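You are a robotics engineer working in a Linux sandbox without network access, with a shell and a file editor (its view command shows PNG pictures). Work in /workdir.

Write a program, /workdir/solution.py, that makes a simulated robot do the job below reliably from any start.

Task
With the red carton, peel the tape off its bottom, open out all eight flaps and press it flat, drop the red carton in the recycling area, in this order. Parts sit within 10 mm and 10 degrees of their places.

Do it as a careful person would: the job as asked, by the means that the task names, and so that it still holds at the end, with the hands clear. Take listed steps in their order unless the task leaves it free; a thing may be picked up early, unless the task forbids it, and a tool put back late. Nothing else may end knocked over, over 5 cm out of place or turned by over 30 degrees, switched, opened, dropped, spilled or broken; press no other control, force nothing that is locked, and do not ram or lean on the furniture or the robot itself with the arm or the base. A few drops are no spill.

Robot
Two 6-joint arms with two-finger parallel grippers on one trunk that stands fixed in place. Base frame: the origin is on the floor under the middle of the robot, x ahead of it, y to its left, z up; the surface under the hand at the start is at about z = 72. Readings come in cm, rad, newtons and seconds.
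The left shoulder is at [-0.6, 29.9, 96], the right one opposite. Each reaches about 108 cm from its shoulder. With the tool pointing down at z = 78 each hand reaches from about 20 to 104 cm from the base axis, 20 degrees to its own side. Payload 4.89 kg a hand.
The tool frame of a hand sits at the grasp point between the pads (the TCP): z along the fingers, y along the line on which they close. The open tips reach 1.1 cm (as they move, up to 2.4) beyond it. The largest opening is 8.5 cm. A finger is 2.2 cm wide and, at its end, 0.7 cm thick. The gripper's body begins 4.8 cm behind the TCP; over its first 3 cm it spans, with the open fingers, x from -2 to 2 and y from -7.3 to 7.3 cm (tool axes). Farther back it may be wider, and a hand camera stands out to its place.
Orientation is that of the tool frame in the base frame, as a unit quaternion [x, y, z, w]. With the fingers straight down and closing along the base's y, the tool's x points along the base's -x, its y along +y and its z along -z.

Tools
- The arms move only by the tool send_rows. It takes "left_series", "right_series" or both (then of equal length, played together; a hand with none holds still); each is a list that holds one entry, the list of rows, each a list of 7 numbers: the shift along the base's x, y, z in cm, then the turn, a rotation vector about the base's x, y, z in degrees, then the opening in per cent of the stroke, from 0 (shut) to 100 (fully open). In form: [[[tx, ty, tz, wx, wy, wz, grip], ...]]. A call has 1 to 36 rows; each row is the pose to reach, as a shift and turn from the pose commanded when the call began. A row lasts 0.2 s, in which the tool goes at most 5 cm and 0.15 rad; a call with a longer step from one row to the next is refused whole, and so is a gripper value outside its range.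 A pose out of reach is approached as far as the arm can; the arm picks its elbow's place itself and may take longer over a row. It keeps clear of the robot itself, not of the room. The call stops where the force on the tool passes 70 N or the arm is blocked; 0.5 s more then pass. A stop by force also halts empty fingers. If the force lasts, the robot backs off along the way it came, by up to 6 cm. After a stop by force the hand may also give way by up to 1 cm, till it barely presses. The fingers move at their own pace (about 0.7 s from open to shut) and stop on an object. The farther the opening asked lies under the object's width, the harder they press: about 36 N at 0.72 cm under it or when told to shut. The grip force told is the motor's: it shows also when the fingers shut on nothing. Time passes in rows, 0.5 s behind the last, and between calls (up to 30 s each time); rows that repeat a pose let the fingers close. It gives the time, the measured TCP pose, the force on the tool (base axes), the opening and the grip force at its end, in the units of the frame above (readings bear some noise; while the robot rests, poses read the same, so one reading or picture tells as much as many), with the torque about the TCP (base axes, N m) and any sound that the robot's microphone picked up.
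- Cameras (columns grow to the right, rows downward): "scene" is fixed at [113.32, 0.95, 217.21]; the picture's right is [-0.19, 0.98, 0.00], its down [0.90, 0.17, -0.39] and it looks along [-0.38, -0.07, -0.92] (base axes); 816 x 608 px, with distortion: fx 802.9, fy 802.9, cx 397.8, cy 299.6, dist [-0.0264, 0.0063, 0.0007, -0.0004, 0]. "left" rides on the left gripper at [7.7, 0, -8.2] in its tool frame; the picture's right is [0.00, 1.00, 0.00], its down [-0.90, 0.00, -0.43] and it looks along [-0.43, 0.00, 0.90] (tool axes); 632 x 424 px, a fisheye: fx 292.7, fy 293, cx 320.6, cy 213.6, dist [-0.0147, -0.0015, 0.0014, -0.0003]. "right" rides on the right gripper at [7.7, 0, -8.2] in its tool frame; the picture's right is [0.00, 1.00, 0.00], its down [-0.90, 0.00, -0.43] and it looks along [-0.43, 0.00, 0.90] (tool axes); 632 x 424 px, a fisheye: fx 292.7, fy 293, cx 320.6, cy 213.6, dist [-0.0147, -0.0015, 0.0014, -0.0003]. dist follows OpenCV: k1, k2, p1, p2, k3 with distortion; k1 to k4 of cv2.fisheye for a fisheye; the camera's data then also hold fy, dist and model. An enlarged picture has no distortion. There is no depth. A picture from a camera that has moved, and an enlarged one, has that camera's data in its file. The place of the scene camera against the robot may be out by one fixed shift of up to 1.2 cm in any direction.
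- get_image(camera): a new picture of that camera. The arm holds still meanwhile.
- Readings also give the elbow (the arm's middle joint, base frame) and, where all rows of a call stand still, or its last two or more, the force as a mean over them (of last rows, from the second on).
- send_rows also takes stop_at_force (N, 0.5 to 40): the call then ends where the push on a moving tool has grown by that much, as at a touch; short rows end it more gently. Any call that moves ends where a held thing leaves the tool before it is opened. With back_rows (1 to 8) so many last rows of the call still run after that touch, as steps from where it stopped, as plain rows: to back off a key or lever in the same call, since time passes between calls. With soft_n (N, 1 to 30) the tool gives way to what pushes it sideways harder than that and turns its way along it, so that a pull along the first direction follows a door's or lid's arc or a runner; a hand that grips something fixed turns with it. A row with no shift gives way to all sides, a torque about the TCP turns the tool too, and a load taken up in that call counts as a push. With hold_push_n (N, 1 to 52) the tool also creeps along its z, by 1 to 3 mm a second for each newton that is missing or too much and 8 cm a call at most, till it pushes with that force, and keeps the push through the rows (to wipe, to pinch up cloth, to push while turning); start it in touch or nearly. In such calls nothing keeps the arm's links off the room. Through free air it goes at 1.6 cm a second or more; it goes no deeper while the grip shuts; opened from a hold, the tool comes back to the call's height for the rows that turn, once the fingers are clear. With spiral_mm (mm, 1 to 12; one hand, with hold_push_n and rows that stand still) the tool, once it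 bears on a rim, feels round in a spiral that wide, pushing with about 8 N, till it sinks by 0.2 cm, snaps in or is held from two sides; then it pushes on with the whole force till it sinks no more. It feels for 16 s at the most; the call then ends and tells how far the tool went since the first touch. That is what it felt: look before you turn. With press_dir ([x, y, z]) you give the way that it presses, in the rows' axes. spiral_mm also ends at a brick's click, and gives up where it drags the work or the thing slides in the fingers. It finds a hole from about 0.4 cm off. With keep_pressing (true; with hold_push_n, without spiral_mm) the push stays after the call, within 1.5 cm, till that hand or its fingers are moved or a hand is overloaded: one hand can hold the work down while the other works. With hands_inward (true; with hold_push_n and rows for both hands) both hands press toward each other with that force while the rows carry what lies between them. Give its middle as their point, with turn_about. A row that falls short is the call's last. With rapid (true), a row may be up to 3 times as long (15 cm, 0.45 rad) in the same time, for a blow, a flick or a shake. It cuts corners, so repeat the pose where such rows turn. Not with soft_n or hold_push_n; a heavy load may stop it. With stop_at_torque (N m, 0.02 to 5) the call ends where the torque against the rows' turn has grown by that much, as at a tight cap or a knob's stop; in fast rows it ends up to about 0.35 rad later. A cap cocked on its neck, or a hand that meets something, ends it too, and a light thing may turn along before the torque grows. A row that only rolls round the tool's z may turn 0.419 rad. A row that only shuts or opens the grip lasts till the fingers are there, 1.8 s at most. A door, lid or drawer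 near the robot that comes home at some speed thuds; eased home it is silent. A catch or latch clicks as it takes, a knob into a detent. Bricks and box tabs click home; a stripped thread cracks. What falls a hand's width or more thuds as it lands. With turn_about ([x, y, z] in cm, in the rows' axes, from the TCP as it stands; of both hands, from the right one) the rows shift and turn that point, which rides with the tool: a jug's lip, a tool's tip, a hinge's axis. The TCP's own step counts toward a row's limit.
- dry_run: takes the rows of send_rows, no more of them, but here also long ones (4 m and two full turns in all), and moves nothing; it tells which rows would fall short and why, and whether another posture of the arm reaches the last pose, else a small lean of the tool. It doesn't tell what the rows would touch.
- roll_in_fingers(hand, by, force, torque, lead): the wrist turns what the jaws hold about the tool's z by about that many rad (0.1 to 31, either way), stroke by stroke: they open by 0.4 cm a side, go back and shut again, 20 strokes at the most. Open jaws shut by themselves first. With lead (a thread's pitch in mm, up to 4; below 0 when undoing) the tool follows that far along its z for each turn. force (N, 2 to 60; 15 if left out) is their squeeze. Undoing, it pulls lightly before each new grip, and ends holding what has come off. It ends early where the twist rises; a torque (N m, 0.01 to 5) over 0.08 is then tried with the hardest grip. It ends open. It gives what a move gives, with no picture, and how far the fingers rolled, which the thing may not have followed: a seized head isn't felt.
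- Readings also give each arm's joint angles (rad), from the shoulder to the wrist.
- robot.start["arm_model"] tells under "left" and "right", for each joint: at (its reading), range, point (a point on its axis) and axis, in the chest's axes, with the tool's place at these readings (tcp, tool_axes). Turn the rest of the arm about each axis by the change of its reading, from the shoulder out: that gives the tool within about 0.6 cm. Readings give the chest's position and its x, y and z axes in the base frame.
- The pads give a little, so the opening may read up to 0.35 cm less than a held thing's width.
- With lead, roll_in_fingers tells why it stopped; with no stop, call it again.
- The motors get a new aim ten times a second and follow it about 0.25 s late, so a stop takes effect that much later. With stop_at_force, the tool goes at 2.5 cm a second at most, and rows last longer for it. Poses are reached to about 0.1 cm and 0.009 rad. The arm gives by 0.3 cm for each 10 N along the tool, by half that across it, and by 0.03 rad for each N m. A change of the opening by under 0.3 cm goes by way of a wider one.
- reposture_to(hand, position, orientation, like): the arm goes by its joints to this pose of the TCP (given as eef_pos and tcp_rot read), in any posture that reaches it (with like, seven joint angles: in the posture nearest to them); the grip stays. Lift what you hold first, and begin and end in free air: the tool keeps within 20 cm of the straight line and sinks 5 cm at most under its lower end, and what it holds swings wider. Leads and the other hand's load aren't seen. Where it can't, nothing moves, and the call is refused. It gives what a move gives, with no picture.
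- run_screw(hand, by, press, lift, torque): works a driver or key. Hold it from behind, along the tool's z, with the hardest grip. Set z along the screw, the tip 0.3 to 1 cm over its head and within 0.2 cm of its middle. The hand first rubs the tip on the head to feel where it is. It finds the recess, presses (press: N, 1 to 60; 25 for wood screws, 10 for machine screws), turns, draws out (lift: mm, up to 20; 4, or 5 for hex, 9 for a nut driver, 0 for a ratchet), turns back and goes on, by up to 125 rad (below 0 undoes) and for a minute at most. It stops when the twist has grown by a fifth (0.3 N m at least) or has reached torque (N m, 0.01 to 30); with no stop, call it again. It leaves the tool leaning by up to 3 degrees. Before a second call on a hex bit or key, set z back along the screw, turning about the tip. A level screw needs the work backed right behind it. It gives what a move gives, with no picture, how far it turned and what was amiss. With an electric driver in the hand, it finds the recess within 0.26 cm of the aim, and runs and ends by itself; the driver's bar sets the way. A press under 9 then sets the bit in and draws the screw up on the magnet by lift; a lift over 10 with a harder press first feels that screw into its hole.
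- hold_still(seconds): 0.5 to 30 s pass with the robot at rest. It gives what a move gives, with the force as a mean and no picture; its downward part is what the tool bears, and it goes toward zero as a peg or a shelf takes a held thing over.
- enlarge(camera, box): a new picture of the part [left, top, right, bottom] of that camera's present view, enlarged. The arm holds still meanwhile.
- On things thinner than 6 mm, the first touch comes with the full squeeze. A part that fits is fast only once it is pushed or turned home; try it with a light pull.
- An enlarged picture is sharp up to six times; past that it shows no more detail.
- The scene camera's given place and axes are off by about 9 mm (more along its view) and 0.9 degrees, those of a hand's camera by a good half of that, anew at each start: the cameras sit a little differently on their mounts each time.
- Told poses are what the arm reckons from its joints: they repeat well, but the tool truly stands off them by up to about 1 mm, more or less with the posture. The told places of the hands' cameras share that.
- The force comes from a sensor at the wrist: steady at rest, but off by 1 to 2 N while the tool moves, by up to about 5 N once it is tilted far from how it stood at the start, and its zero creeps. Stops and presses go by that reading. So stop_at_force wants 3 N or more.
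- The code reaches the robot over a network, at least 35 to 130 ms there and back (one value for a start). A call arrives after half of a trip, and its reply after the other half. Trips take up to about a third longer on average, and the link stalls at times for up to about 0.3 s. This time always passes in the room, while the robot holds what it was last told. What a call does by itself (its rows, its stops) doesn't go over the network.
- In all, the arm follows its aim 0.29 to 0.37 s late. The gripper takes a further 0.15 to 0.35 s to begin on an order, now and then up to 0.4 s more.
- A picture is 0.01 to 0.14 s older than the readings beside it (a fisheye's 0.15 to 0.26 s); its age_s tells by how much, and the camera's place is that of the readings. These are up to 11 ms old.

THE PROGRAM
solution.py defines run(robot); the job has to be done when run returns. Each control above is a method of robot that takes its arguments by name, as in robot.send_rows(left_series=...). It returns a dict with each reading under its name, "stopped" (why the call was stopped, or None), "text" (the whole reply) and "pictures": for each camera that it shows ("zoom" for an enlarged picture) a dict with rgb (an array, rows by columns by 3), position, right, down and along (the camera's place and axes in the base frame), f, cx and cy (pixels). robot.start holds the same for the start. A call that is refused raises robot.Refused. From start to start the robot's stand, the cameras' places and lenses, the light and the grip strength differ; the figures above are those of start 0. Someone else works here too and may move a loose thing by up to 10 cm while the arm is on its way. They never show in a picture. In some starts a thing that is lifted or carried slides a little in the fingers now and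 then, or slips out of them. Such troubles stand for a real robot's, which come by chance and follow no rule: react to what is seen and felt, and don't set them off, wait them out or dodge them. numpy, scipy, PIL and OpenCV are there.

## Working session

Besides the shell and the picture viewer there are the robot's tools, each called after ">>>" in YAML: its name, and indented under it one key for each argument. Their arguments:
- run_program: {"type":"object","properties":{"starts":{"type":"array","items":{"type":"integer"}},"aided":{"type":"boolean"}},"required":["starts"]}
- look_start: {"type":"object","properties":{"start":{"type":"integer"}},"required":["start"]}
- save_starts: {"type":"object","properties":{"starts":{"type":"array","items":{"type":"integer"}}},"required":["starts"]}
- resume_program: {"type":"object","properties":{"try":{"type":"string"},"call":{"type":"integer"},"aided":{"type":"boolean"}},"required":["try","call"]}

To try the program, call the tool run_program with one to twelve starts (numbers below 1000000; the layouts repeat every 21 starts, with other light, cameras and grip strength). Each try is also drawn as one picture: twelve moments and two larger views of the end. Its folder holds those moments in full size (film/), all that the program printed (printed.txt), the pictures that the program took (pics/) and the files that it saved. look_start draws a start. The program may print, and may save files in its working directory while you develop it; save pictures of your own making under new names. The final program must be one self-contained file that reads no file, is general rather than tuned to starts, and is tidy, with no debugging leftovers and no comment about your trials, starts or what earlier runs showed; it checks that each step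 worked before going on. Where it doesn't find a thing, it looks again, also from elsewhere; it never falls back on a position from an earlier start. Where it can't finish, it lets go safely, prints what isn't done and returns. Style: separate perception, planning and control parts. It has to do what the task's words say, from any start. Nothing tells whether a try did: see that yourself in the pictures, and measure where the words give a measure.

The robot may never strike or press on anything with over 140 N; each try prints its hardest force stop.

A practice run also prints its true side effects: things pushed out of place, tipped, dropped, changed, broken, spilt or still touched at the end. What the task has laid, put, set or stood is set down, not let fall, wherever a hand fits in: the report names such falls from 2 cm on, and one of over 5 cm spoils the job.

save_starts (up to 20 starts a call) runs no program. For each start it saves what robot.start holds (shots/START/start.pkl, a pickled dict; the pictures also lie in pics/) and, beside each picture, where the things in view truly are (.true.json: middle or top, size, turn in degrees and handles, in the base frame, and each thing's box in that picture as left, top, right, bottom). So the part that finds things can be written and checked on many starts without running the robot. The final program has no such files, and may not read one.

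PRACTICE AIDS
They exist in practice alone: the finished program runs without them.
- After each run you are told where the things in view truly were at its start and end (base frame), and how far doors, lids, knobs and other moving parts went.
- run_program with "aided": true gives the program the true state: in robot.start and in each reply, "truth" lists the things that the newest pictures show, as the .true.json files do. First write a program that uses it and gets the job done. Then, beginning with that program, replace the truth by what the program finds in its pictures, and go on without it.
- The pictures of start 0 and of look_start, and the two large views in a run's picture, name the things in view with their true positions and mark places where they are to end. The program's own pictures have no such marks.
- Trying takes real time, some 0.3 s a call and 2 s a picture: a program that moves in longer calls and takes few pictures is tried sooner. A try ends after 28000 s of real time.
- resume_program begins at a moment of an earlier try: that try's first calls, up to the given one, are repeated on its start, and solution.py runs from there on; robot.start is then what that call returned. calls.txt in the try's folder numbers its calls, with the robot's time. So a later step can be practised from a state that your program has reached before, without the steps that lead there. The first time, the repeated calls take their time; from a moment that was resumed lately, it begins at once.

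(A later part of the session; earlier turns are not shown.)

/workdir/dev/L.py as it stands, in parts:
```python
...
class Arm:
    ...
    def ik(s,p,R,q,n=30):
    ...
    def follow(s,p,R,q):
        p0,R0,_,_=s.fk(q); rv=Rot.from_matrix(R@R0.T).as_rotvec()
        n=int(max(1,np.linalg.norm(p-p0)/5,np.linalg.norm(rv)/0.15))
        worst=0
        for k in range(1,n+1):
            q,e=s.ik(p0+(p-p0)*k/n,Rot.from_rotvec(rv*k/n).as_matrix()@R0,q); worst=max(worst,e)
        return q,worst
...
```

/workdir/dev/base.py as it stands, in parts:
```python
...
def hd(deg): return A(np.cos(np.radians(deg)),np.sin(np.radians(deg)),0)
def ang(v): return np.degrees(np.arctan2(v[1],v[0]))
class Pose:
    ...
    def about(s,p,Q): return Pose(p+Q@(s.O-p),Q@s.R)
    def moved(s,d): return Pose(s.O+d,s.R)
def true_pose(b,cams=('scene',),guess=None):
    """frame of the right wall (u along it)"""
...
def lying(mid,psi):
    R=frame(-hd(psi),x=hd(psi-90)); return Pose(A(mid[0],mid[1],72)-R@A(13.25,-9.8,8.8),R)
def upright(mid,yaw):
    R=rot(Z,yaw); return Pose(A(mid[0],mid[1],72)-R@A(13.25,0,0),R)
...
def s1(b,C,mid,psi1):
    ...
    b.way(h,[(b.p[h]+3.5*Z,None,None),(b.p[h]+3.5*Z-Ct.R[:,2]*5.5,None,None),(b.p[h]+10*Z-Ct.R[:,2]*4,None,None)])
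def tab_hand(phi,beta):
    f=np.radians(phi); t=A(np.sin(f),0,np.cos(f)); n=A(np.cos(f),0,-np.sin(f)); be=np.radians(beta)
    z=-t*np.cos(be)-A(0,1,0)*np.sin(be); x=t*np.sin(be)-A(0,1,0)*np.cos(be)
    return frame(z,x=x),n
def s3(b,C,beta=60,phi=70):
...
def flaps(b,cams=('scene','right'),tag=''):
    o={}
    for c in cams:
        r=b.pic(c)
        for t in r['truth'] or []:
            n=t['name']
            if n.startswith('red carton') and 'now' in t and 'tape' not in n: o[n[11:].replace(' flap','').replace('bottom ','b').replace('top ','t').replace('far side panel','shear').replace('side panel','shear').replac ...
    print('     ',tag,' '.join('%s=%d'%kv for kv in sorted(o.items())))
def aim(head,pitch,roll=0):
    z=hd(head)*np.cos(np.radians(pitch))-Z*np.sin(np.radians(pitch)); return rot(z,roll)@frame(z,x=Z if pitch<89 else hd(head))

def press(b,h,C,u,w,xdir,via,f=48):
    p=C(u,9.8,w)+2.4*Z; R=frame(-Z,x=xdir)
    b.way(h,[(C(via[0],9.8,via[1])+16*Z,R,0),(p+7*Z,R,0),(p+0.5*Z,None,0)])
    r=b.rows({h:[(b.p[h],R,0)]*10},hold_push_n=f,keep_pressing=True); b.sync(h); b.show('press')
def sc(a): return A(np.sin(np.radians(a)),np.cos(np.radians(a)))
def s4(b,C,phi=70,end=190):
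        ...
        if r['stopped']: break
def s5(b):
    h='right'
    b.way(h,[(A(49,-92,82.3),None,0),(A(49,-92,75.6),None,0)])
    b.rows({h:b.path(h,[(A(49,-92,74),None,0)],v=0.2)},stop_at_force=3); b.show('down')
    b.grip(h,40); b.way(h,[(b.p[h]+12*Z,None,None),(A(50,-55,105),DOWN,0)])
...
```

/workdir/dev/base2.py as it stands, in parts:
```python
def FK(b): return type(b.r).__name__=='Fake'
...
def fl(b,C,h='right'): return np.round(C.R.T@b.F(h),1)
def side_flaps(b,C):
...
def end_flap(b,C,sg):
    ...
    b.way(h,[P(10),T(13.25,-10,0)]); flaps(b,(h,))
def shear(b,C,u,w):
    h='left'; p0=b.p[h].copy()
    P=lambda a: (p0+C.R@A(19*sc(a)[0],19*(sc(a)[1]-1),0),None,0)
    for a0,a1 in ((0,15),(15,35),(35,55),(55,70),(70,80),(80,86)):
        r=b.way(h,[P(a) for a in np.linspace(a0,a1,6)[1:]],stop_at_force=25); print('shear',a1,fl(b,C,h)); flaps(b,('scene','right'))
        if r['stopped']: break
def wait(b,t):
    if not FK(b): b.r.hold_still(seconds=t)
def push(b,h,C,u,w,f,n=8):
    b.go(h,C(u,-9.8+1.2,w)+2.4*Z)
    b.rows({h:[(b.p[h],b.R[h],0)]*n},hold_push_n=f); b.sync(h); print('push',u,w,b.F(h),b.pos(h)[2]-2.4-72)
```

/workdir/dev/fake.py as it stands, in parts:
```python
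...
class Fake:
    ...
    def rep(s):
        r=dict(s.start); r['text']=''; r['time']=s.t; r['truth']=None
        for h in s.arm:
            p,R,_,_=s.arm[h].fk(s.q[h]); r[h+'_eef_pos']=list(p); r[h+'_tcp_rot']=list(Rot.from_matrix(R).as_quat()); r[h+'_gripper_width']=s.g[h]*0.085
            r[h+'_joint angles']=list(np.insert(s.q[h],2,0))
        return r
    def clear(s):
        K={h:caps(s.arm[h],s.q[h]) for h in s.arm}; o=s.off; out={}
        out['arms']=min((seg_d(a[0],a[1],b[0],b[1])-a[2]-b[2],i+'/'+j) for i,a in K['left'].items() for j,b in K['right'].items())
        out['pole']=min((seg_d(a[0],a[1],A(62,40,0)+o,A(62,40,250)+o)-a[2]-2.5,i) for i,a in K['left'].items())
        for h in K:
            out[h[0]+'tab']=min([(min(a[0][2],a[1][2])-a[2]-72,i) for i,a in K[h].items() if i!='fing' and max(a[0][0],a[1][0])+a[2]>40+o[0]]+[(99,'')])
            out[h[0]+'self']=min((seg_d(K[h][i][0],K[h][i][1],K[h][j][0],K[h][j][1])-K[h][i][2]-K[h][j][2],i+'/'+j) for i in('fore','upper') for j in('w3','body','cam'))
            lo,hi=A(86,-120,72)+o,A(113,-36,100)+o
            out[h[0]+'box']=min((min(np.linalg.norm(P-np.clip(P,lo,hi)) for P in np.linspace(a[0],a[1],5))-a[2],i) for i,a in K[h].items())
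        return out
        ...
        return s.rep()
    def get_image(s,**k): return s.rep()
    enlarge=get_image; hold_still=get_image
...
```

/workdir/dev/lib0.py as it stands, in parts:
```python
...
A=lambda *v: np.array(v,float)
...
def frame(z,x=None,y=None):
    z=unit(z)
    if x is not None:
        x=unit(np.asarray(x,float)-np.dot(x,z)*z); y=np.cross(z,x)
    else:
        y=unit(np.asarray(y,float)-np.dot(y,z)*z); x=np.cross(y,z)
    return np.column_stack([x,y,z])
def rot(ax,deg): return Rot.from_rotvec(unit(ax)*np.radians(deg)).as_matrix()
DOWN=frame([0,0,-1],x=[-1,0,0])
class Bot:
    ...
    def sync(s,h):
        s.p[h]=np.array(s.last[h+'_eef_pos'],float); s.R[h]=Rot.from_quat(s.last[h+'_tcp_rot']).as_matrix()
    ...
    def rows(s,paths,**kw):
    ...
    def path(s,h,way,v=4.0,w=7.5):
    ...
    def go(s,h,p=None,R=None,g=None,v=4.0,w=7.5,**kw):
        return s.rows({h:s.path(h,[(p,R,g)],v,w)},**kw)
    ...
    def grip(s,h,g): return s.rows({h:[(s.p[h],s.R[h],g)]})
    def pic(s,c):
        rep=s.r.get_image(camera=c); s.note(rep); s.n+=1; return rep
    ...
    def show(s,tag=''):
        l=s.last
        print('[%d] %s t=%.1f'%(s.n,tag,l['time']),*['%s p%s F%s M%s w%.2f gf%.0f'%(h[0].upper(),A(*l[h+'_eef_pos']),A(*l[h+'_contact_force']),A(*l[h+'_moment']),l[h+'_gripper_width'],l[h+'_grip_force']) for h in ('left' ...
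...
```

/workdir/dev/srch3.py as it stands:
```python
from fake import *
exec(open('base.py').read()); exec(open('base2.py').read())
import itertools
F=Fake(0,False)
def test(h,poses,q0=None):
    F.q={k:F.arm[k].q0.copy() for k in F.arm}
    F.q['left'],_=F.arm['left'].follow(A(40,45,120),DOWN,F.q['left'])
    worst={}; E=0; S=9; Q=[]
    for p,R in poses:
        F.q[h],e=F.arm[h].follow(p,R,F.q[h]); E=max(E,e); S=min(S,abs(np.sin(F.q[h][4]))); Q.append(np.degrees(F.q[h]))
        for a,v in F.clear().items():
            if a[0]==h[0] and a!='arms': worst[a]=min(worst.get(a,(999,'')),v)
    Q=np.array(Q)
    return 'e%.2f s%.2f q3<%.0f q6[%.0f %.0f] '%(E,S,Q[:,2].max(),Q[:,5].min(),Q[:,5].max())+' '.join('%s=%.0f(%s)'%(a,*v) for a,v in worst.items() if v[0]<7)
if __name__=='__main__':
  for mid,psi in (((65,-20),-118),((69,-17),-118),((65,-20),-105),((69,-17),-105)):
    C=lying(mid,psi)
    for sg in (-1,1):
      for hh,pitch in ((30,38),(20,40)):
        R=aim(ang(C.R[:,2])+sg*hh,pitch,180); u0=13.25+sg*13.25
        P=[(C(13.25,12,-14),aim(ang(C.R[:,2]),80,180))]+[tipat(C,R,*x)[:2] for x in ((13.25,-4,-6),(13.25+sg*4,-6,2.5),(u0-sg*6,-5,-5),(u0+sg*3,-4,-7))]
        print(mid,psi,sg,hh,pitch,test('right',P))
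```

```bash
cd /workdir/dev; cat > t.py <<'EOF'
from fake import *
exec(open('base.py').read()); exec(open('base2.py').read())
O=[]
for s in range(40):
    T={}
    for c in ['scene','left','right']:
        for t in json.load(open(f'/workdir/shots/{s}/pics/000_{c}.true.json'))['things']: T[t['name']]=t
    a=T['recycling area']; r=T.get('red carton'); g=T.get('green-marked carton')
    S=pickle.load(open(f'/workdir/shots/{s}/start.pkl','rb'))
    print(s,a['top'],a['yaw'],r and r['centre'],r and r['yaw'],g and g['centre'],np.round(S['pictures']['scene']['position']),np.round(S['left_eef_pos']),np.round(S['right_eef_pos']))
EOF
python3 t.py
```

```text
0 [88.5, 12.0, 72.0] -90.0 [59.0, -21.0, 80.8] -87.0 [88.3, -43.9, 82.2] [113.   1. 217.] [ 47.   4. 118.] [ 57. -47. 113.]
1 [83.5, 22.0, 72.0] -90.0 [54.0, -11.0, 80.8] -87.0 None [110. -34. 164.] [ 51.  23. 113.] [ 51. -23. 117.]
2 [93.5, 12.0, 72.0] -90.0 [64.0, -21.0, 80.8] -87.0 None [114.  -6. 184.] [ 47.   5. 116.] [ 56. -45. 117.]
3 [88.5, 12.0, 72.0] -90.0 [59.0, -21.0, 80.8] -87.0 None [ 99.  -5. 219.] [ 47.   4. 112.] [ 49. -38. 108.]
4 [83.5, 22.0, 72.0] -90.0 [54.0, -11.0, 80.8] -87.0 None [ 77.   2. 188.] [ 46.  11. 117.] [ 50. -32. 119.]
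5 [93.5, 12.0, 72.0] -90.0 [64.0, -21.0, 80.8] -87.0 [93.3, -44.0, 82.2] [118.   5. 216.] [ 55.  13. 108.] [ 62. -44. 114.]
6 [88.5, 12.0, 72.0] -90.0 [59.0, -21.0, 80.8] -87.0 [88.3, -43.9, 82.2] [ 85.  -4. 186.] [ 47.   7. 113.] [ 57. -36. 110.]
7 [83.5, 22.0, 72.0] -90.0 [54.0, -11.0, 80.8] -87.0 [83.3, -34.0, 82.2] [110. -33. 166.] [ 54.  14. 114.] [ 60. -31. 115.]
8 [93.5, 12.0, 72.0] -90.0 [64.0, -21.0, 80.8] -87.0 None [102.  -6. 184.] [ 54.  13. 115.] [ 53. -32. 110.]
9 [88.5, 12.0, 72.0] -90.0 [59.0, -21.0, 80.8] -87.0 None [ 82.  -8. 187.] [ 47.   8. 115.] [ 48. -28. 118.]
10 [83.5, 22.0, 72.0] -90.0 [54.0, -11.0, 80.8] -87.0 [83.3, -34.0, 82.2] [111. -32. 167.] [ 53.  18. 117.] [ 58. -34. 108.]
11 [93.5, 12.0, 72.0] -90.0 [64.0, -21.0, 80.8] -87.0 None [114.  -1. 181.] [ 47.   7. 116.] [ 51. -31. 111.]
12 [88.5, 12.0, 72.0] -90.0 [59.0, -21.0, 80.8] -87.0 [88.3, -43.9, 82.2] [ 28. -39. 168.] [ 46.  12. 117.] [ 55. -47. 112.]
13 [83.5, 22.0, 72.0] -90.0 [54.0, -11.0, 80.8] -87.0 None [104.  13. 218.] [ 53.  17. 113.] [ 52. -21. 113.]
14 [93.5, 12.0, 72.0] -90.0 [64.0, -21.0, 80.8] -87.0 [93.3, -43.9, 82.2] [100.  -5. 185.] [ 54.  16. 110.] [ 62. -44. 115.]
15 [93.5, 12.0, 72.0] -90.0 [64.0, -21.0, 80.8] -87.0 None [ 81. -10. 187.] [ 55.   9. 110.] [ 53. -31. 111.]
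16 [93.5, 12.0, 72.0] -90.0 [64.0, -21.0, 80.8] -87.0 None [ 19. -33. 155.] [ 55.  10. 108.] [ 56. -32. 110.]
17 [93.5, 12.0, 72.0] -90.0 [64.0, -21.0, 80.8] -87.0 None [ 30. -38. 168.] [ 46.  12. 118.] [ 56. -46. 112.]
18 [93.5, 12.0, 72.0] -90.0 [64.0, -21.0, 80.8] -87.0 None [113. -40. 169.] [ 47.   7. 118.] [ 48. -28. 113.]
19 [93.5, 12.0, 72.0] -90.0 [64.0, -21.0, 80.8] -87.0 [93.3, -43.9, 82.2] [ 91.  -6. 186.] [ 55.  11. 113.] [ 63. -43. 111.]
20 [93.5, 12.0, 72.0] -90.0 [64.0, -21.0, 80.8] -87.0 None [ 29. -32. 164.] [ 54.  15. 113.] [ 61. -37. 113.]
21 [88.5, 12.0, 72.0] -90.0 [59.0, -21.0, 80.8] -87.0 None [ 83. -11. 186.] [ 46.   9. 118.] [ 51. -30. 119.]
22 [83.5, 22.0, 72.0] -90.0 [54.0, -11.0, 80.8] -87.0 [83.3, -34.0, 82.2] [ 87.   9. 185.] [ 54.  15. 114.] [ 61. -25. 109.]
23 [93.5, 12.0, 72.0] -90.0 [64.0, -21.0, 80.8] -87.0 [93.3, -44.0, 82.2] [ 85.  -8. 186.] [ 55.  11. 110.] [ 59. -39. 110.]
24 [88.5, 12.0, 72.0] -90.0 [59.0, -21.0, 80.8] -87.0 None [ 69. -10. 186.] [ 46.  10. 118.] [ 49. -37. 111.]
25 [83.5, 22.0, 72.0] -90.0 [54.0, -11.0, 80.8] -87.0 None [ 96.   7. 184.] [ 51.  23. 117.] [ 52. -21. 116.]
26 [93.5, 12.0, 72.0] -90.0 [64.0, -21.0, 80.8] -87.0 None [112. -10. 186.] [ 47.   9. 117.] [ 48. -41. 115.]
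27 [88.5, 12.0, 72.0] -90.0 [59.0, -21.0, 80.8] -87.0 None [ 13. -34. 153.] [ 54.  14. 112.] [ 52. -31. 112.]
28 [83.5, 22.0, 72.0] -90.0 [54.0, -11.0, 80.8] -87.0 [83.3, -34.0, 82.2] [106.  12. 217.] [ 55.  22. 116.] [ 59. -24. 114.]
29 [93.5, 12.0, 72.0] -90.0 [64.0, -21.0, 80.8] -87.0 None [ 34. -39. 168.] [ 55.  10. 113.] [ 52. -41. 112.]
30 [88.5, 12.0, 72.0] -90.0 [59.0, -21.0, 80.8] -87.0 None [ 99.  -2. 220.] [ 46.  11. 118.] [ 46. -31. 115.]
31 [83.5, 22.0, 72.0] -90.0 [54.0, -11.0, 80.8] -87.0 [83.3, -34.0, 82.2] [ 91.   8. 184.] [ 54.  17. 111.] [ 61. -30. 113.]
32 [93.5, 12.0, 72.0] -90.0 [64.0, -21.0, 80.8] -87.0 [93.3, -44.0, 82.2] [ 90.  -8. 186.] [ 54.  13. 110.] [ 64. -36. 113.]
33 [88.5, 12.0, 72.0] -90.0 [59.0, -21.0, 80.8] -87.0 None [ 14. -44. 153.] [ 47.   9. 117.] [ 50. -40. 117.]
34 [83.5, 22.0, 72.0] -90.0 [54.0, -11.0, 80.8] -87.0 None [ 61.   2. 187.] [ 54.  15. 113.] [ 53. -34. 118.]
35 [93.5, 12.0, 72.0] -90.0 [64.0, -21.0, 80.8] -87.0 None [ 89. -11. 186.] [ 54.  16. 109.] [ 60. -36. 112.]
36 [93.5, 12.0, 72.0] -90.0 [64.0, -21.0, 80.8] -87.0 None [ 70. -14. 185.] [ 54.  15. 115.] [ 60. -37. 116.]
37 [93.5, 12.0, 72.0] -90.0 [64.0, -21.0, 80.8] -87.0 None [ 70.  -6. 189.] [ 55.   9. 112.] [ 50. -33. 118.]
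38 [93.5, 12.0, 72.0] -90.0 [64.0, -21.0, 80.8] -87.0 None [101.  -6. 188.] [ 54.  14. 111.] [ 52. -40. 117.]
39 [93.5, 12.0, 72.0] -90.0 [64.0, -21.0, 80.8] -87.0 None [ 83. -19. 189.] [ 55.  11. 111.] [ 47. -39. 112.]
```

```bash
cd /workdir/dev; python3 - <<'EOF'
s=open('fake.py').read()
s=s.replace("            lo,hi=A(86,-120,72)+o","""            lo,hi=A(-20,-55,70),A(20,55,80)
            out[h[0]+'plate']=min((min(np.linalg.norm(P-np.clip(P,lo,hi)) for P in np.linspace(a[0],a[1],6))-a[2],i) for i,a in K[h].items() if i not in('upper','elbow'))
            lo,hi=A(86,-120,72)+o""")
s=s.replace("""            out[h[0]+'tab']=min([(min(a[0][2],a[1][2])-a[2]-72,i) for i,a in K[h].items() if i!='fing' and max(a[0][0],a[1][0])+a[2]>40+o[0]]+[(99,'')])""",
"""            out[h[0]+'tab']=min((min(np.linalg.norm(P-np.clip(P,lo+o,hi+o)) for P in np.linspace(a[0],a[1],5) for lo,hi in((A(40,-150,40),A(60,-7,72)),(A(60,-150,40),A(113,38,72))))-a[2],i) for i,a in K[h].items() if i!='fing')""")
open('fake.py','w').write(s)
EOF
cat > srch4.py <<'EOF'
from srch3 import *
F.off=A(10,-20,0)
for xy in ((45,8),(50,-2),(52,10),(55,-2),(55,15),(62,12)):
  for head in (0,-28,-50):
    for roll in (90,-90):
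      R=aim(head,0,roll)
      P=[(A(xy[0]-3,xy[1],100),aim(head,80,roll)),(A(xy[0]-3,xy[1],90),R),(A(*xy,72.5)-5*R[:,2],R),(A(*xy,72.5),R)]
      h='left'
      F.q={k:F.arm[k].q0.copy() for k in F.arm}
      worst={};E=0
      for p,R in P:
        F.q[h],e=F.arm[h].follow(p,R,F.q[h]); E=max(E,e)
        for a,v in F.clear().items():
            if a[0]==h[0]: worst[a]=min(worst.get(a,(999,'')),v)
      print(xy,head,roll,'cam',np.round(R[:2,0],1),'e%.2f'%E,np.round(np.degrees(F.q[h])),' '.join('%s=%.0f(%s)'%(a,*v) for a,v in worst.items() if v[0]<8))
EOF
python3 srch4.py; python3 -c "
import pickle,numpy as np
m=pickle.load(open('/workdir/shots/0/start.pkl','rb'))['arm_model']['left']; print(np.round(np.degrees(m['range'])))"
```

```text
(45, 8) 0 90 cam [ 0. -1.] e0.24 [ 45.  84. 108. 273. 135.  90.] lself=-1(fore/w3) lplate=-4(w2)
(45, 8) 0 -90 cam [0. 1.] e0.24 [ 45.  84. 108. 273. 135. -90.] lself=-3(fore/cam) lplate=-4(w1)
(45, 8) -28 90 cam [-0.5 -0.9] e1.12 [ 24.  90. 121. 273.  86.  90.] lself=4(fore/w3) lplate=-4(w1)
(45, 8) -28 -90 cam [0.5 0.9] e1.11 [ 24.  90. 121. 273.  86. -90.] lself=4(fore/w3) lplate=-4(w1)
(45, 8) -50 90 cam [-0.8 -0.6] e0.82 [  5.  90. 120. 273.  45.  90.] lself=3(fore/w3) lplate=-0(w2)
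(45, 8) -50 -90 cam [0.8 0.6] e0.82 [  5.  90. 120. 273.  45. -90.] lself=3(fore/w3) lplate=-0(w2)
(50, -2) 0 90 cam [ 0. -1.] e0.00 [ 50.  83.  91. 264. 140.  90.] lself=-1(fore/w3) lplate=-4(w3)
(50, -2) 0 -90 cam [0. 1.] e0.00 [ 50.  83.  91. 264. 140. -90.] lself=-3(fore/cam) lplate=-4(w3)
(50, -2) -28 90 cam [-0.5 -0.9] e0.28 [ 36.  83. 104. 273.  98.  90.] lself=4(fore/w3) lplate=-1(w3)
(50, -2) -28 -90 cam [0.5 0.9] e0.28 [ 36.  83. 104. 273.  98. -90.] lself=4(fore/w3) lplate=-1(w3)
(50, -2) -50 90 cam [-0.8 -0.6] e0.35 [ 21.  83. 107. 273.  61.  90.] lself=3(fore/w3) lplate=7(w2)
(50, -2) -50 -90 cam [0.8 0.6] e0.35 [ 21.  83. 107. 273.  61. -90.] lself=3(fore/w3) lplate=7(w2)
(52, 10) 0 90 cam [ 0. -1.] e0.22 [ 35.  83. 106. 273. 125.  90.] lself=1(fore/w3) lplate=-2(w3)
(52, 10) 0 -90 cam [0. 1.] e0.22 [ 35.  83. 106. 273. 125. -90.] lself=-1(fore/cam) lplate=-2(w3)
(52, 10) -28 90 cam [-0.5 -0.9] e0.74 [ 15.  86. 115. 273.  77.  90.] lself=4(fore/w3) lplate=1(w2)
(52, 10) -28 -90 cam [0.5 0.9] e0.74 [ 15.  86. 115. 273.  77. -90.] lself=4(fore/w3) lplate=1(w2)
(52, 10) -50 90 cam [-0.8 -0.6] e0.49 [  0.  85. 113. 273.  40.  90.] lself=3(fore/w3)
(52, 10) -50 -90 cam [0.8 0.6] e0.49 [  0.  85. 113. 273.  40. -90.] lself=3(fore/w3)
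(55, -2) 0 90 cam [ 0. -1.] e0.00 [ 45.  83.  87. 260. 135.  90.] lself=1(fore/w3) lplate=-1(w3)
(55, -2) 0 -90 cam [0. 1.] e0.00 [ 45.  83.  87. 260. 135. -90.] lself=-2(fore/cam) lplate=-1(w3)
(55, -2) -28 90 cam [-0.5 -0.9] e0.16 [ 31.  82. 100. 272.  93.  90.] lself=4(fore/w3) lplate=4(w3)
(55, -2) -28 -90 cam [0.5 0.9] e0.16 [ 31.  82. 100. 272.  93. -90.] lself=4(fore/w3) lplate=4(w3)
(55, -2) -50 90 cam [-0.8 -0.6] e0.18 [ 19.  82. 101. 273.  59.  90.] lself=3(fore/w3)
(55, -2) -50 -90 cam [0.8 0.6] e0.18 [ 19.  82. 101. 273.  59. -90.] lself=3(fore/w3)
(55, 15) 0 90 cam [ 0. -1.] e0.34 [ 26.  84. 109. 273. 116.  90.] lself=2(fore/w3) lplate=1(w3)
(55, 15) 0 -90 cam [0. 1.] e0.34 [ 26.  84. 109. 273. 116. -90.] lself=1(fore/cam) lplate=1(w3)
(55, 15) -28 90 cam [-0.5 -0.9] e0.74 [  5.  87. 116. 273.  67.  90.] lself=3(fore/w3) lplate=4(w2)
(55, 15) -28 -90 cam [0.5 0.9] e0.74 [  5.  87. 116. 273.  67. -90.] lself=3(fore/w3) lplate=4(w2)
(55, 15) -50 90 cam [-0.8 -0.6] e0.40 [ -9.  85. 111. 273.  31.  90.] lself=2(fore/w3)
(55, 15) -50 -90 cam [0.8 0.6] e0.40 [ -9.  85. 111. 273.  31. -90.] lself=2(fore/w3)
(62, 12) 0 90 cam [ 0. -1.] e0.07 [ 25.  82.  98. 271. 115.  90.] lself=2(fore/w3) lplate=7(w3)
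(62, 12) 0 -90 cam [0. 1.] e0.07 [ 25.  82.  98. 271. 115. -90.] lself=1(fore/cam) lplate=7(w3)
(62, 12) -28 90 cam [-0.5 -0.9] e0.31 [  8.  83. 105. 273.  70.  90.] lself=4(fore/w3)
(62, 12) -28 -90 cam [0.5 0.9] e0.31 [  8.  83. 105. 273.  70. -90.] lself=4(fore/w3)
(62, 12) -50 90 cam [-0.8 -0.6] e0.14 [ -3.  82. 101. 273.  37.  90.] lself=3(fore/w3)
(62, 12) -50 -90 cam [0.8 0.6] e0.14 [ -3.  82. 101. 273.  37. -90.] ltab=7(cam) lself=3(fore/w3)
[[-170.  170.]
 [ -95.  112.]
 [   0.    0.]
 [   2.  164.]
 [ -66.  273.]
 [-170.  170.]
 [-175.  175.]]
```

```bash
cd /workdir/dev; cat > srch4.py <<'EOF'
from srch3 import *
import sys
F.off=A(10,-20,0)
h=sys.argv[1]
for xy in ((45,8),(50,-2),(52,10),(55,-2),(57,20),(62,12),(68,12)):
  for head in (20,0,-28,-50):
    for roll in (90,-90):
      R=aim(head,0,roll); seen=set()
      for q5 in (-90,-140,-40,90):
       for q6 in (-90,90):
        F.q={k:F.arm[k].q0.copy() for k in F.arm}
        q0=np.radians([30 if h=='left' else -50,45,110,90,q5,q6])
        q,e=F.arm[h].ik(A(*xy,72.5),R,q0,100)
        if e>1e-3: continue
        key=tuple(np.round(np.degrees(q)/5))
        if key in seen: continue
        seen.add(key); F.q[h]=q
        if R[1,0]>0: continue
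        print(xy,head,roll,'cam',np.round(R[:2,0],1),np.round(np.degrees(q)),' '.join('%s=%.0f(%s)'%(a,*v) for a,v in F.clear().items() if v[0]<8 and a[0]==h[0]))
EOF
python3 srch4.py left; echo; python3 srch4.py right
```

```text
(45, 8) 20 90 cam [ 0.3 -0.9] [  52.   54.  113.   77. -162.  -90.] lself=2(fore/body) lplate=-4(w3)
(45, 8) 20 90 cam [ 0.3 -0.9] [ 52.  82.  96. 268. 162.  90.] lself=-4(fore/w3) lplate=-4(w3)
(45, 8) 0 90 cam [ 0. -1.] [  45.   53.  126.   89. -135.  -90.] lself=5(fore/w3) lplate=-4(w3)
(45, 8) -28 90 cam [-0.5 -0.9] [ 24.  55. 139. 104. -86. -90.] lself=8(fore/w3) lplate=-2(w3)
(45, 8) -50 90 cam [-0.8 -0.6] [  5.  55. 140. 105. -45. -90.] lself=7(fore/w3) lplate=4(w3)
(50, -2) 20 90 cam [ 0.3 -0.9] [  54.   60.   93.   63. -164.  -90.] lself=2(fore/body) lplate=1(w3)
(50, -2) 20 90 cam [ 0.3 -0.9] [ 54.  85.  76. 251. 164.  90.] lself=-2(fore/w3) lplate=1(w3)
(50, -2) 0 90 cam [ 0. -1.] [  50.   56.  108.   73. -140.  -90.] lself=4(fore/w3) lplate=-1(w3)
(50, -2) 0 90 cam [ 0. -1.] [ 50.  83.  91. 264. 140.  90.] lself=1(fore/w3) lplate=-1(w3)
(50, -2) -28 90 cam [-0.5 -0.9] [ 36.  53. 122.  85. -98. -90.] lself=8(fore/w3) lplate=3(w3)
(50, -2) -50 90 cam [-0.8 -0.6] [ 21.  53. 124.  87. -61. -90.] lself=7(fore/w3)
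(52, 10) 20 90 cam [ 0.3 -0.9] [  43.   55.  111.   76. -153.  -90.] lself=3(fore/w3) lplate=3(w3)
(52, 10) 20 90 cam [ 0.3 -0.9] [ 43.  82.  94. 266. 153.  90.] lself=-2(fore/w3) lplate=3(w3)
(52, 10) 0 90 cam [ 0. -1.] [  35.   53.  124.   86. -126.  -90.] lself=6(fore/w3) lplate=1(w3)
(52, 10) -28 90 cam [-0.5 -0.9] [ 15.  53. 134.  97. -77. -90.] lself=7(fore/w3) lplate=5(w3)
(52, 10) -50 90 cam [-0.8 -0.6] [  0.  53. 132.  95. -40. -90.] lself=7(fore/w3)
(55, -2) 20 90 cam [ 0.3 -0.9] [  50.   61.   89.   60. -160.  -90.] lself=2(fore/w3) lplate=6(w3)
(55, -2) 20 90 cam [ 0.3 -0.9] [ 50.  86.  72. 248. 160.  90.] lself=-1(fore/w3) lplate=6(w3)
(55, -2) 0 90 cam [ 0. -1.] [  45.   57.  104.   70. -135.  -90.] lself=5(fore/w3) lplate=4(w3)
(55, -2) 0 90 cam [ 0. -1.] [ 45.  83.  87. 260. 135.  90.] lself=2(fore/w3) lplate=4(w3)
(55, -2) -28 90 cam [-0.5 -0.9] [ 31.  54. 117.  81. -94. -90.] lself=8(fore/w3) lplate=8(w3)
(55, -2) -28 90 cam [-0.5 -0.9] [ 31.  82. 100. 272.  93.  90.] lself=4(fore/w3) lplate=8(w3)
(55, -2) -50 90 cam [-0.8 -0.6] [ 19.  53. 118.  82. -59. -90.] lself=7(fore/w3)
(57, 20) 20 90 cam [ 0.3 -0.9] [  28.   53.  119.   83. -138.  -90.] lself=5(fore/w3)
(57, 20) 0 90 cam [ 0. -1.] [  17.   53.  130.   93. -107.  -90.] lself=7(fore/w3) lplate=6(w3)
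(57, 20) -28 90 cam [-0.5 -0.9] [ -5.  53. 135.  98. -57. -90.] lself=7(fore/w3)
(57, 20) -50 90 cam [-0.8 -0.6] [-17.  53. 128.  91. -23. -90.] lself=6(fore/w3)
(62, 12) 20 90 cam [ 0.3 -0.9] [  34.   57.  103.   70. -144.  -90.] lself=4(fore/w3)
(62, 12) 20 90 cam [ 0.3 -0.9] [ 34.  83.  87. 260. 144.  90.] lself=1(fore/w3)
(62, 12) 0 90 cam [ 0. -1.] [  25.   54.  115.   79. -115.  -90.] lself=7(fore/w3)
(62, 12) 0 90 cam [ 0. -1.] [ 25.  82.  98. 271. 115.  90.] lself=3(fore/w3)
(62, 12) -28 90 cam [-0.5 -0.9] [  8.  53. 123.  86. -70. -90.] lself=7(fore/w3)
(62, 12) -50 90 cam [-0.8 -0.6] [ -3.  53. 118.  82. -37. -90.] lself=6(fore/w3)
(68, 12) 20 90 cam [ 0.3 -0.9] [  30.   59.   96.   65. -140.  -90.] ltab=5(cam) lself=4(fore/w3)
(68, 12) 20 90 cam [ 0.3 -0.9] [ 30.  84.  80. 254. 140.  90.] ltab=5(cam) lself=2(fore/w3)
(68, 12) 0 90 cam [ 0. -1.] [  22.   56.  108.   73. -112.  -90.] ltab=7(body) lself=7(fore/w3)
(68, 12) 0 90 cam [ 0. -1.] [ 22.  83.  91. 264. 112.  90.] ltab=7(body) lself=4(fore/w3)
(68, 12) -28 90 cam [-0.5 -0.9] [  7.  54. 114.  78. -69. -90.] ltab=6(body) lself=7(fore/w3)
(68, 12) -28 90 cam [-0.5 -0.9] [  7.  82.  97. 269.  69.  90.] ltab=6(body) lself=4(fore/w3)
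(68, 12) -50 90 cam [-0.8 -0.6] [ -2.  55. 108.  74. -38. -90.] ltab=4(body) lself=7(fore/w3)
(68, 12) -50 90 cam [-0.8 -0.6] [ -2.  83.  92. 264.  38.  90.] ltab=4(body) lself=3(fore/w3)

(45, 8) 20 90 cam [ 0.3 -0.9] [  51.   54.  114.   78. -121.   90.] rself=6(fore/cam) rplate=-4(w3)
(45, 8) 20 90 cam [ 0.3 -0.9] [ 51.  82.  97. 269. 121. -90.] rself=1(fore/cam) rplate=-4(w3)
(45, 8) 0 90 cam [ 0. -1.] [  59.   57.  101.   68. -149.   90.] rself=3(fore/w3) rplate=-4(w3)
(45, 8) 0 90 cam [ 0. -1.] [ 59.  83.  85. 258. 149. -90.] rself=-2(fore/cam) rplate=-4(w3)
(45, 8) -50 90 cam [-0.8 -0.6] [  60.  100.   31.  222. -160.  -90.] rself=-5(fore/cam) rplate=4(w3)
(45, 8) -50 90 cam [-0.8 -0.6] [ 60.  74.  55.  40. 160.  90.] rself=2(fore/w3) rplate=4(w3)
(50, -2) 20 90 cam [ 0.3 -0.9] [  36.   53.  124.   87. -106.   90.] rself=7(fore/w3) rplate=1(w3)
(50, -2) 0 90 cam [ 0. -1.] [  46.   54.  114.   78. -136.   90.] rself=4(fore/cam) rplate=-1(w3)
(50, -2) 0 90 cam [ 0. -1.] [ 46.  82.  97. 269. 136. -90.] rself=-2(fore/cam) rplate=-1(w3)
(50, -2) -50 90 cam [-0.8 -0.6] [  52.   91.   57.  237. -168.  -90.] rself=-5(fore/w3)
(50, -2) -50 90 cam [-0.8 -0.6] [ 52.  67.  74.  51. 168.  90.] rself=2(fore/body)
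(52, 10) 20 90 cam [ 0.3 -0.9] [  46.   56.  105.   72. -116.   90.] rself=7(fore/cam) rplate=3(w3)
(52, 10) 20 90 cam [ 0.3 -0.9] [ 46.  83.  89. 262. 116. -90.] rself=3(fore/cam) rplate=3(w3)
(52, 10) 0 90 cam [ 0. -1.] [  54.   60.   93.   63. -144.   90.] rself=4(fore/w3) rplate=1(w3)
(52, 10) 0 90 cam [ 0. -1.] [ 54.  85.  77. 252. 144. -90.] rself=-1(fore/cam) rplate=1(w3)
(52, 10) -50 90 cam [-0.8 -0.6] [ 57.  81.  40.  31. 163.  90.] rself=2(fore/body)
(55, -2) 20 90 cam [ 0.3 -0.9] [  31.   53.  120.   83. -101.   90.] rself=7(fore/w3) rplate=6(w3)
(55, -2) 0 90 cam [ 0. -1.] [  42.   55.  110.   75. -132.   90.] rself=5(fore/cam) rplate=4(w3)
(55, -2) 0 90 cam [ 0. -1.] [ 42.  82.  93. 266. 132. -90.] rself=-0(fore/cam) rplate=4(w3)
(55, -2) -28 90 cam [-0.5 -0.9] [  48.   61.   89.   60. -166.   90.] rself=2(fore/body) rplate=8(w3)
(55, -2) -28 90 cam [-0.5 -0.9] [ 48.  86.  73. 249. 166. -90.] rself=-4(fore/cam) rplate=8(w3)
(57, 20) 20 90 cam [ 0.3 -0.9] [  50.   63.   84.   57. -120.   90.] rself=6(fore/cam)
(57, 20) 20 90 cam [ 0.3 -0.9] [ 50.  87.  67. 245. 119. -90.] rself=5(fore/w3)
(57, 20) 0 90 cam [ 0. -1.] [  55.   69.   68.   47. -145.   90.] rself=4(fore/w3) rplate=6(w3)
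(57, 20) 0 90 cam [ 0. -1.] [ 55.  93.  50. 233. 145. -90.] rself=1(fore/cam) rplate=6(w3)
(62, 12) 20 90 cam [ 0.3 -0.9] [  40.   60.   92.   62. -110.   90.] rself=7(fore/w3)
(62, 12) 20 90 cam [ 0.3 -0.9] [ 40.  85.  76. 251. 110. -90.] rself=5(fore/w3)
(62, 12) 0 90 cam [ 0. -1.] [  47.   64.   80.   54. -137.   90.] rself=4(fore/cam)
(62, 12) 0 90 cam [ 0. -1.] [ 47.  89.  63. 241. 137. -90.] rself=2(fore/cam)
(62, 12) -28 90 cam [-0.5 -0.9] [  52.   76.   50.   37. -170.   90.] rself=1(fore/body)
(62, 12) -28 90 cam [-0.5 -0.9] [ 52. 104.  23. 217. 170. -90.] rself=-2(fore/cam)
(68, 12) 20 90 cam [ 0.3 -0.9] [  37.   63.   85.   58. -107.   90.] rtab=5(cam) rself=7(fore/w3)
(68, 12) 20 90 cam [ 0.3 -0.9] [ 36.  87.  68. 245. 106. -90.] rtab=5(cam) rself=5(fore/w3)
(68, 12) 0 90 cam [ 0. -1.] [  43.   67.   72.   50. -133.   90.] rtab=7(body) rself=5(fore/cam)
(68, 12) 0 90 cam [ 0. -1.] [ 43.  91.  54. 236. 133. -90.] rtab=7(body) rself=3(fore/cam)
(68, 12) -28 90 cam [-0.5 -0.9] [  48.   81.   39.   31. -166.   90.] rtab=6(body) rself=2(fore/body)
```

```bash
cd /workdir/dev; python3 - <<'EOF'
s=open('fake.py').read()
s=s.replace("    def get_image(s,**k)","""    def reposture_to(s,hand,position,orientation,like=None):
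        R=Rot.from_quat(orientation).as_matrix(); q0=s.q[hand] if like is None else np.array(like)[[0,1,3,4,5,6]]
        q,e=s.arm[hand].ik(A(*position),R,q0,200); s.q[hand]=q; s.cmd[hand]=(A(*position),R); s.n+=1
        print('  !!' if e>2e-3 else '    ','call',s.n,'reposture',np.round(np.degrees(q)),'err%.3f'%e); return s.rep()
    def get_image(s,**k)""")
open('fake.py','w').write(s)
s=open('base.py').read()
a=s.index('def s1('); e=s.index('def tab_hand')
s=s[:a]+'''def s1(b,C,mid,psi):
    h='right'; R=C.R@DOWN
    b.way(h,[(C(13.25,7.5,34),R,100),(C(13.25,7.5,22.8),None,None)])
    b.way(h,[(C(13.25,7.5+2.15*k/8,22.8),None,100-12.5*k) for k in range(1,9)]+[(None,None,0)]*3); b.show('flap held')
    def hand(C,a):
        Q=C.R@rot([1,0,0],a); return C(13.25,9.65,17.4)+Q@A(0,0,5.4),Q@DOWN,0
    m0=C(13.25,0,0)[:2]; y0=ang(C.R[:,0]); d=(psi-90-y0)%360; m1=A(*mid)+18.5*hd(psi)[:2]
    way=[hand(upright(m0+(m1-m0)*k,y0+d*k).moved(0.2*Z),0) for k in np.linspace(0,1,28)]
    b.way(h,way); b.show('turned'); true_pose(b)
    C1=upright(m1,psi-90); way=[]
    for t in np.linspace(0,90,19)[1:]:
        Ct=C1.about(C1(0,-9.8,0),rot(C1.R[:,0],t)).moved(0.1*Z); way.append(hand(Ct,-t))
    b.way(h,way+[hand(lying(mid,psi),-90)],v=2); b.show('tipped'); true_pose(b); Ct=lying(mid,psi)
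    b.grip(h,60)
    b.way(h,[(b.p[h]+1.5*Z+Ct.R[:,2]*4,None,None),(b.p[h]+12*Z+Ct.R[:,2]*5,None,None)])
'''+s[e:]
s=s.replace('''def s5(b):
    h='right'
    b.way(h,[(A(49,-92,82.3),None,0),(A(49,-92,75.6),None,0)])
    b.rows({h:b.path(h,[(A(49,-92,74),None,0)],v=0.2)},stop_at_force=3); b.show('down')''','''def s5(b,xy):
    h='right'
    b.way(h,[(A(*xy,82.3),None,0),(A(*xy,75.6),None,0)])
    b.rows({h:b.path(h,[(A(*xy,74),None,0)],v=0.2)},stop_at_force=3); b.show('down')''')
open('base.py','w').write(s)
s=open('base2.py').read()
a=s.index('def shear'); e=s.index('def wait')
s=s[:a]+'''def shear(b,C):
    h='left'; p0=b.p[h].copy()
    P=lambda a: (p0+C.R@A(19*sc(a)[0],19*(sc(a)[1]-1),0),None,0)
    r=b.way(h,[P(a) for a in np.linspace(0,40,14)[1:]],stop_at_force=25); print('shear',fl(b,C,h)); flaps(b,('scene','right'))
'''+s[e:]
s+='''def press_flat(b,C):
    h='right'; R=frame(-Z,x=-C.R[:,2]); T=lambda u,hh,w:(C(u,-9.8+hh,w)+2.4*Z,R,0)
    b.way(h,[T(12,16,12),T(12,7,16)]+[T(12,1.2+6.5*sc(a)[0],17.1+6.5*sc(a)[1]-1.1) for a in (70,55,40,25,10)]); push(b,h,C,12,22.5,15,6)
    for u,w in ((22,22),(26,8.8),(3,8.8),(10,-5),(24,-5)):
        b.way(h,[(b.p[h]+3*Z,None,0),T(u,4,w)]); push(b,h,C,u,w,25,6)
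    b.way(h,[(b.p[h]+20*Z,None,0),(A(45,-45,110),DOWN,0)]); flaps(b,('scene','left','right'))
def repost(b,h,p,R,like):
    q=np.radians(like); rep=b.r.reposture_to(hand=h,position=list(map(float,p)),orientation=list(map(float,Rot.from_matrix(R).as_quat())),like=list(map(float,np.insert(q,2,0))))
    b.last=rep; b.n+=1; b.sync(h); print('repost',np.round(np.degrees(rep[h+'_joint angles'])),rep['stopped'])
def carry(b,C,area):
    h='left'; hu=ang(-C.R[:,0]); R=aim(hu,0,90); G=C(45.5-1.8,-9.8+0.7,8.8)
    b.go(h,A(G[0],G[1]+5,112)); repost(b,h,G+A(0,3,35),aim(hu,45,90),[15,10,120,0,-60,-90])
    z=R[:,2]
    b.way(h,[(G-6.5*z+14*Z,R,60),(G-6.5*z,R,60)]); b.pic(h); b.show('before'); b.go(h,G,v=1); b.pic(h); b.show('in')
    b.way(h,[(None,None,g) for g in (45,30,15,0,0,0,0)]); b.show('grip'); flaps(b,('scene','left'))
    b.go(h,G+9*Z,v=1); b.show('lift'); flaps(b,('scene','left','right')); true_pose(b)
    R1=aim(0,0,90); G1=A(area[0]-22,area[1],72.7)
    b.go(h,G1+9*Z,R1,v=2,w=4); b.show('over'); flaps(b,('scene','left','right')); true_pose(b)
    b.go(h,G1+4.5*Z,aim(0,4,90),v=1); b.show('low'); flaps(b,('scene','left','right')); true_pose(b)
    tip=G1+4.5*Z+A(2.4,0,-0.5)
    def H(tip,pitch,g):
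        R=aim(0,pitch,90); y=R[:,1]*np.sign(R[2,1]); return tip-2.3*R[:,2]+y*g*0.0425,R,g
    b.way(h,[H(tip,4,20),H(tip,4,30),H(tip,4,40),H(tip-0.5*Z,20,50),H(tip-2*Z,35,60),H(A(tip[0]-1,tip[1],73.5),50,60)],v=1,w=4); b.show('tilt'); flaps(b,('scene','left')); true_pose(b)
    b.way(h,[H(A(tip[0]-8,tip[1],73.5),50,60)],v=1); b.show('out'); true_pose(b)
    b.go(h,b.p[h]+A(-3,0,25)); flaps(b,('scene','left','right'))
'''
open('base2.py','w').write(s)
EOF
cat > x.py <<'EOF'
def run(robot):
    b=Bot(robot); off=robot.off if FK(b) else A(*b.truth['recycling area']['top'])-A(88.5,12,72)
    C=true_pose(b,guess=Pose(A(59,-21,72)+off,rot(Z,2.8)))
    b.go('left',[42,20,115])
    mid,psi=(min(71,75+off[0]),-22+off[1]),-135
    s1(b,C,mid,psi)
    b.go('right',[45,-40,115],DOWN)
    C=true_pose(b,guess=lying(mid,psi))
    press(b,'left',C,20,10,C.R[:,2],(33,8))
    C=true_pose(b,guess=C)
    s3(b,C); s4(b,C); s5(b,(49+off[0],-92)); flaps(b); print('CALL',b.n)
    b.rows({'left':[(b.p['left'],b.R['left'],0)]*6},hold_push_n=25,keep_pressing=True); b.sync('left'); b.show('press')
    C=true_pose(b,guess=C)
    side_flaps(b,C); print('CALL',b.n)
    C=true_pose(b,guess=C)
    b.go('right',C(15,8,-16),aim(ang(C.R[:,2])-20,60,180))
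    end_flap(b,C,-1); end_flap(b,C,1); print('CALL',b.n)
    b.go('right',C(18,20,-20),aim(ang(C.R[:,2]),60,180)); true_pose(b)
    shear(b,C); b.go('left',[42,20,115],DOWN); print('CALL',b.n)
    C=true_pose(b,guess=C)
    press_flat(b,C); print('CALL',b.n)
    C=true_pose(b,guess=C)
    carry(b,C,A(88.5,12)+off[:2])
    print('.'*2500)
EOF
cat lib0.py base.py base2.py x.py > ../solution.py; python3 fake.py 0 1 2 | grep -i '!!\|START\|^CALL\|repost' | cut -c1-200
```

```text
START 0
  !! call 12 r q[ 32  33 103 131 120  99] err0.000 dq0.19 s0.87 arms=-0(fore/w3)
CALL 48
CALL 70
  !! call 47 r q[-12  49 125 226  73 -13] err0.000 dq0.37 s0.90 rtab=3(cam) rself=4(fore/w3)
  !! call 48 r q[-23  46 131 226  64 -21] err0.000 dq0.01 s0.90 rtab=3(cam) rself=5(fore/w3)
  !! call 51 r q[ -16   35  125  151   36 -101] err0.000 dq0.26 s0.59 rtab=3(cam) rself=4(fore/w3)
  !! call 52 r q[ -24   25  137  144   38 -113] err0.000 dq0.02 s0.59 rtab=3(cam)
CALL 87
CALL 92
CALL 114
     call 78 reposture [  22.   11.   88.  -38.  -74. -106.] err0.000
repost [  22.   11.    0.   88.  -38.  -74. -106.] None
  !! call 79 l q[ 17  54 137 101 -62 -90] err0.000 dq0.42 s0.88 lplate=2(w3)
  !! call 80 l q[ 22  52 127  90 -67 -90] err0.000 dq0.03 s0.89 ltab=5(cam) lplate=3(w3)
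  !! call 84 l q[  23   47  111   63 -113  -88] err0.000 dq0.01 s0.92 ltab=-1(body)
  !! call 85 l q[  19   46   81  -14 -102  -75] err0.000 dq0.13 s0.92 ltab=-0(body)
START 1
  !! call 12 r q[ 40  39  89 120 119 107] err0.000 dq0.20 s0.88 arms=-3(fore/w3)
CALL 48
CALL 70
  !! call 47 r q[  2  50 122 226  83  -5] err0.000 dq0.34 s0.96 rtab=3(cam) rself=4(fore/w3)
  !! call 48 r q[ -9  46 131 230  74 -12] err0.000 dq0.01 s0.96 rtab=3(cam) rself=5(fore/w3)
  !! call 51 r q[ -5  39 125 171  36 -81] err0.000 dq0.26 s0.59 rtab=3(cam) rself=4(fore/w3)
  !! call 52 r q[-10  30 138 168  36 -90] err0.000 dq0.02 s0.59 rtab=3(cam)
CALL 87
CALL 92
  !! call 67 r q[  7  47  77 124  90 -38] err0.000 dq0.07 s1.00 rbox=2(body)
  !! call 68 r q[  7  50  78 127  90 -38] err0.000 dq0.05 s1.00 rbox=2(body)
  !! call 69 r q[  7  50  78 127  90 -38] err0.000 dq0.00 s1.00 rbox=2(body)
  !! call 70 r q[  5  31 108 139  90 -40] err0.000 dq0.15 s1.00 rbox=2(body)
CALL 114
     call 78 reposture [   7.    2.   99.  -41.  -64. -119.] err0.000
repost [   7.    2.    0.   99.  -41.  -64. -119.] None
  !! call 79 l q[ -8  59 147 116 -37 -90] err0.000 dq0.57 s0.61 lself=6(fore/w3) lplate=1(w1)
  !! call 80 l q[  4  54 138 102 -49 -90] err0.000 dq0.04 s0.64 ltab=5(cam) lplate=2(w3)
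  !! call 84 l q[  11   42  128   76 -101  -89] err0.000 dq0.02 s0.98 ltab=-1(body)
  !! call 85 l q[  9  36 100  -4 -96 -83] err0.000 dq0.13 s0.98 ltab=-0(body)
START 2
  !! call 12 r q[ 32  33 103 131 120  98] err0.000 dq0.19 s0.87 arms=-0(fore/w3)
CALL 48
CALL 70
  !! call 47 r q[-12  49 124 226  73 -13] err0.000 dq0.37 s0.90 rtab=3(cam) rself=4(fore/w3)
  !! call 48 r q[-23  46 131 226  64 -21] err0.000 dq0.01 s0.90 rtab=3(cam) rself=5(fore/w3)
  !! call 51 r q[ -16   35  125  151   36 -101] err0.000 dq0.26 s0.59 rtab=3(cam) rself=4(fore/w3)
  !! call 52 r q[ -24   25  136  144   38 -113] err0.000 dq0.02 s0.59 rtab=3(cam)
CALL 87
CALL 92
CALL 114
     call 78 reposture [  22.   11.   88.  -38.  -74. -106.] err0.000
repost [  22.   11.    0.   88.  -38.  -74. -106.] None
  !! call 79 l q[ 17  54 137 101 -62 -90] err0.000 dq0.42 s0.88 lplate=2(w3)
  !! call 80 l q[ 22  52 127  90 -67 -90] err0.000 dq0.03 s0.89 lplate=3(w3)
  !! call 84 l q[  21   49  104   59 -111  -88] err0.000 dq0.01 s0.93 ltab=-1(body)
  !! call 85 l q[  17   51   71  -19 -101  -77] err0.000 dq0.12 s0.94 ltab=-0(body)
```

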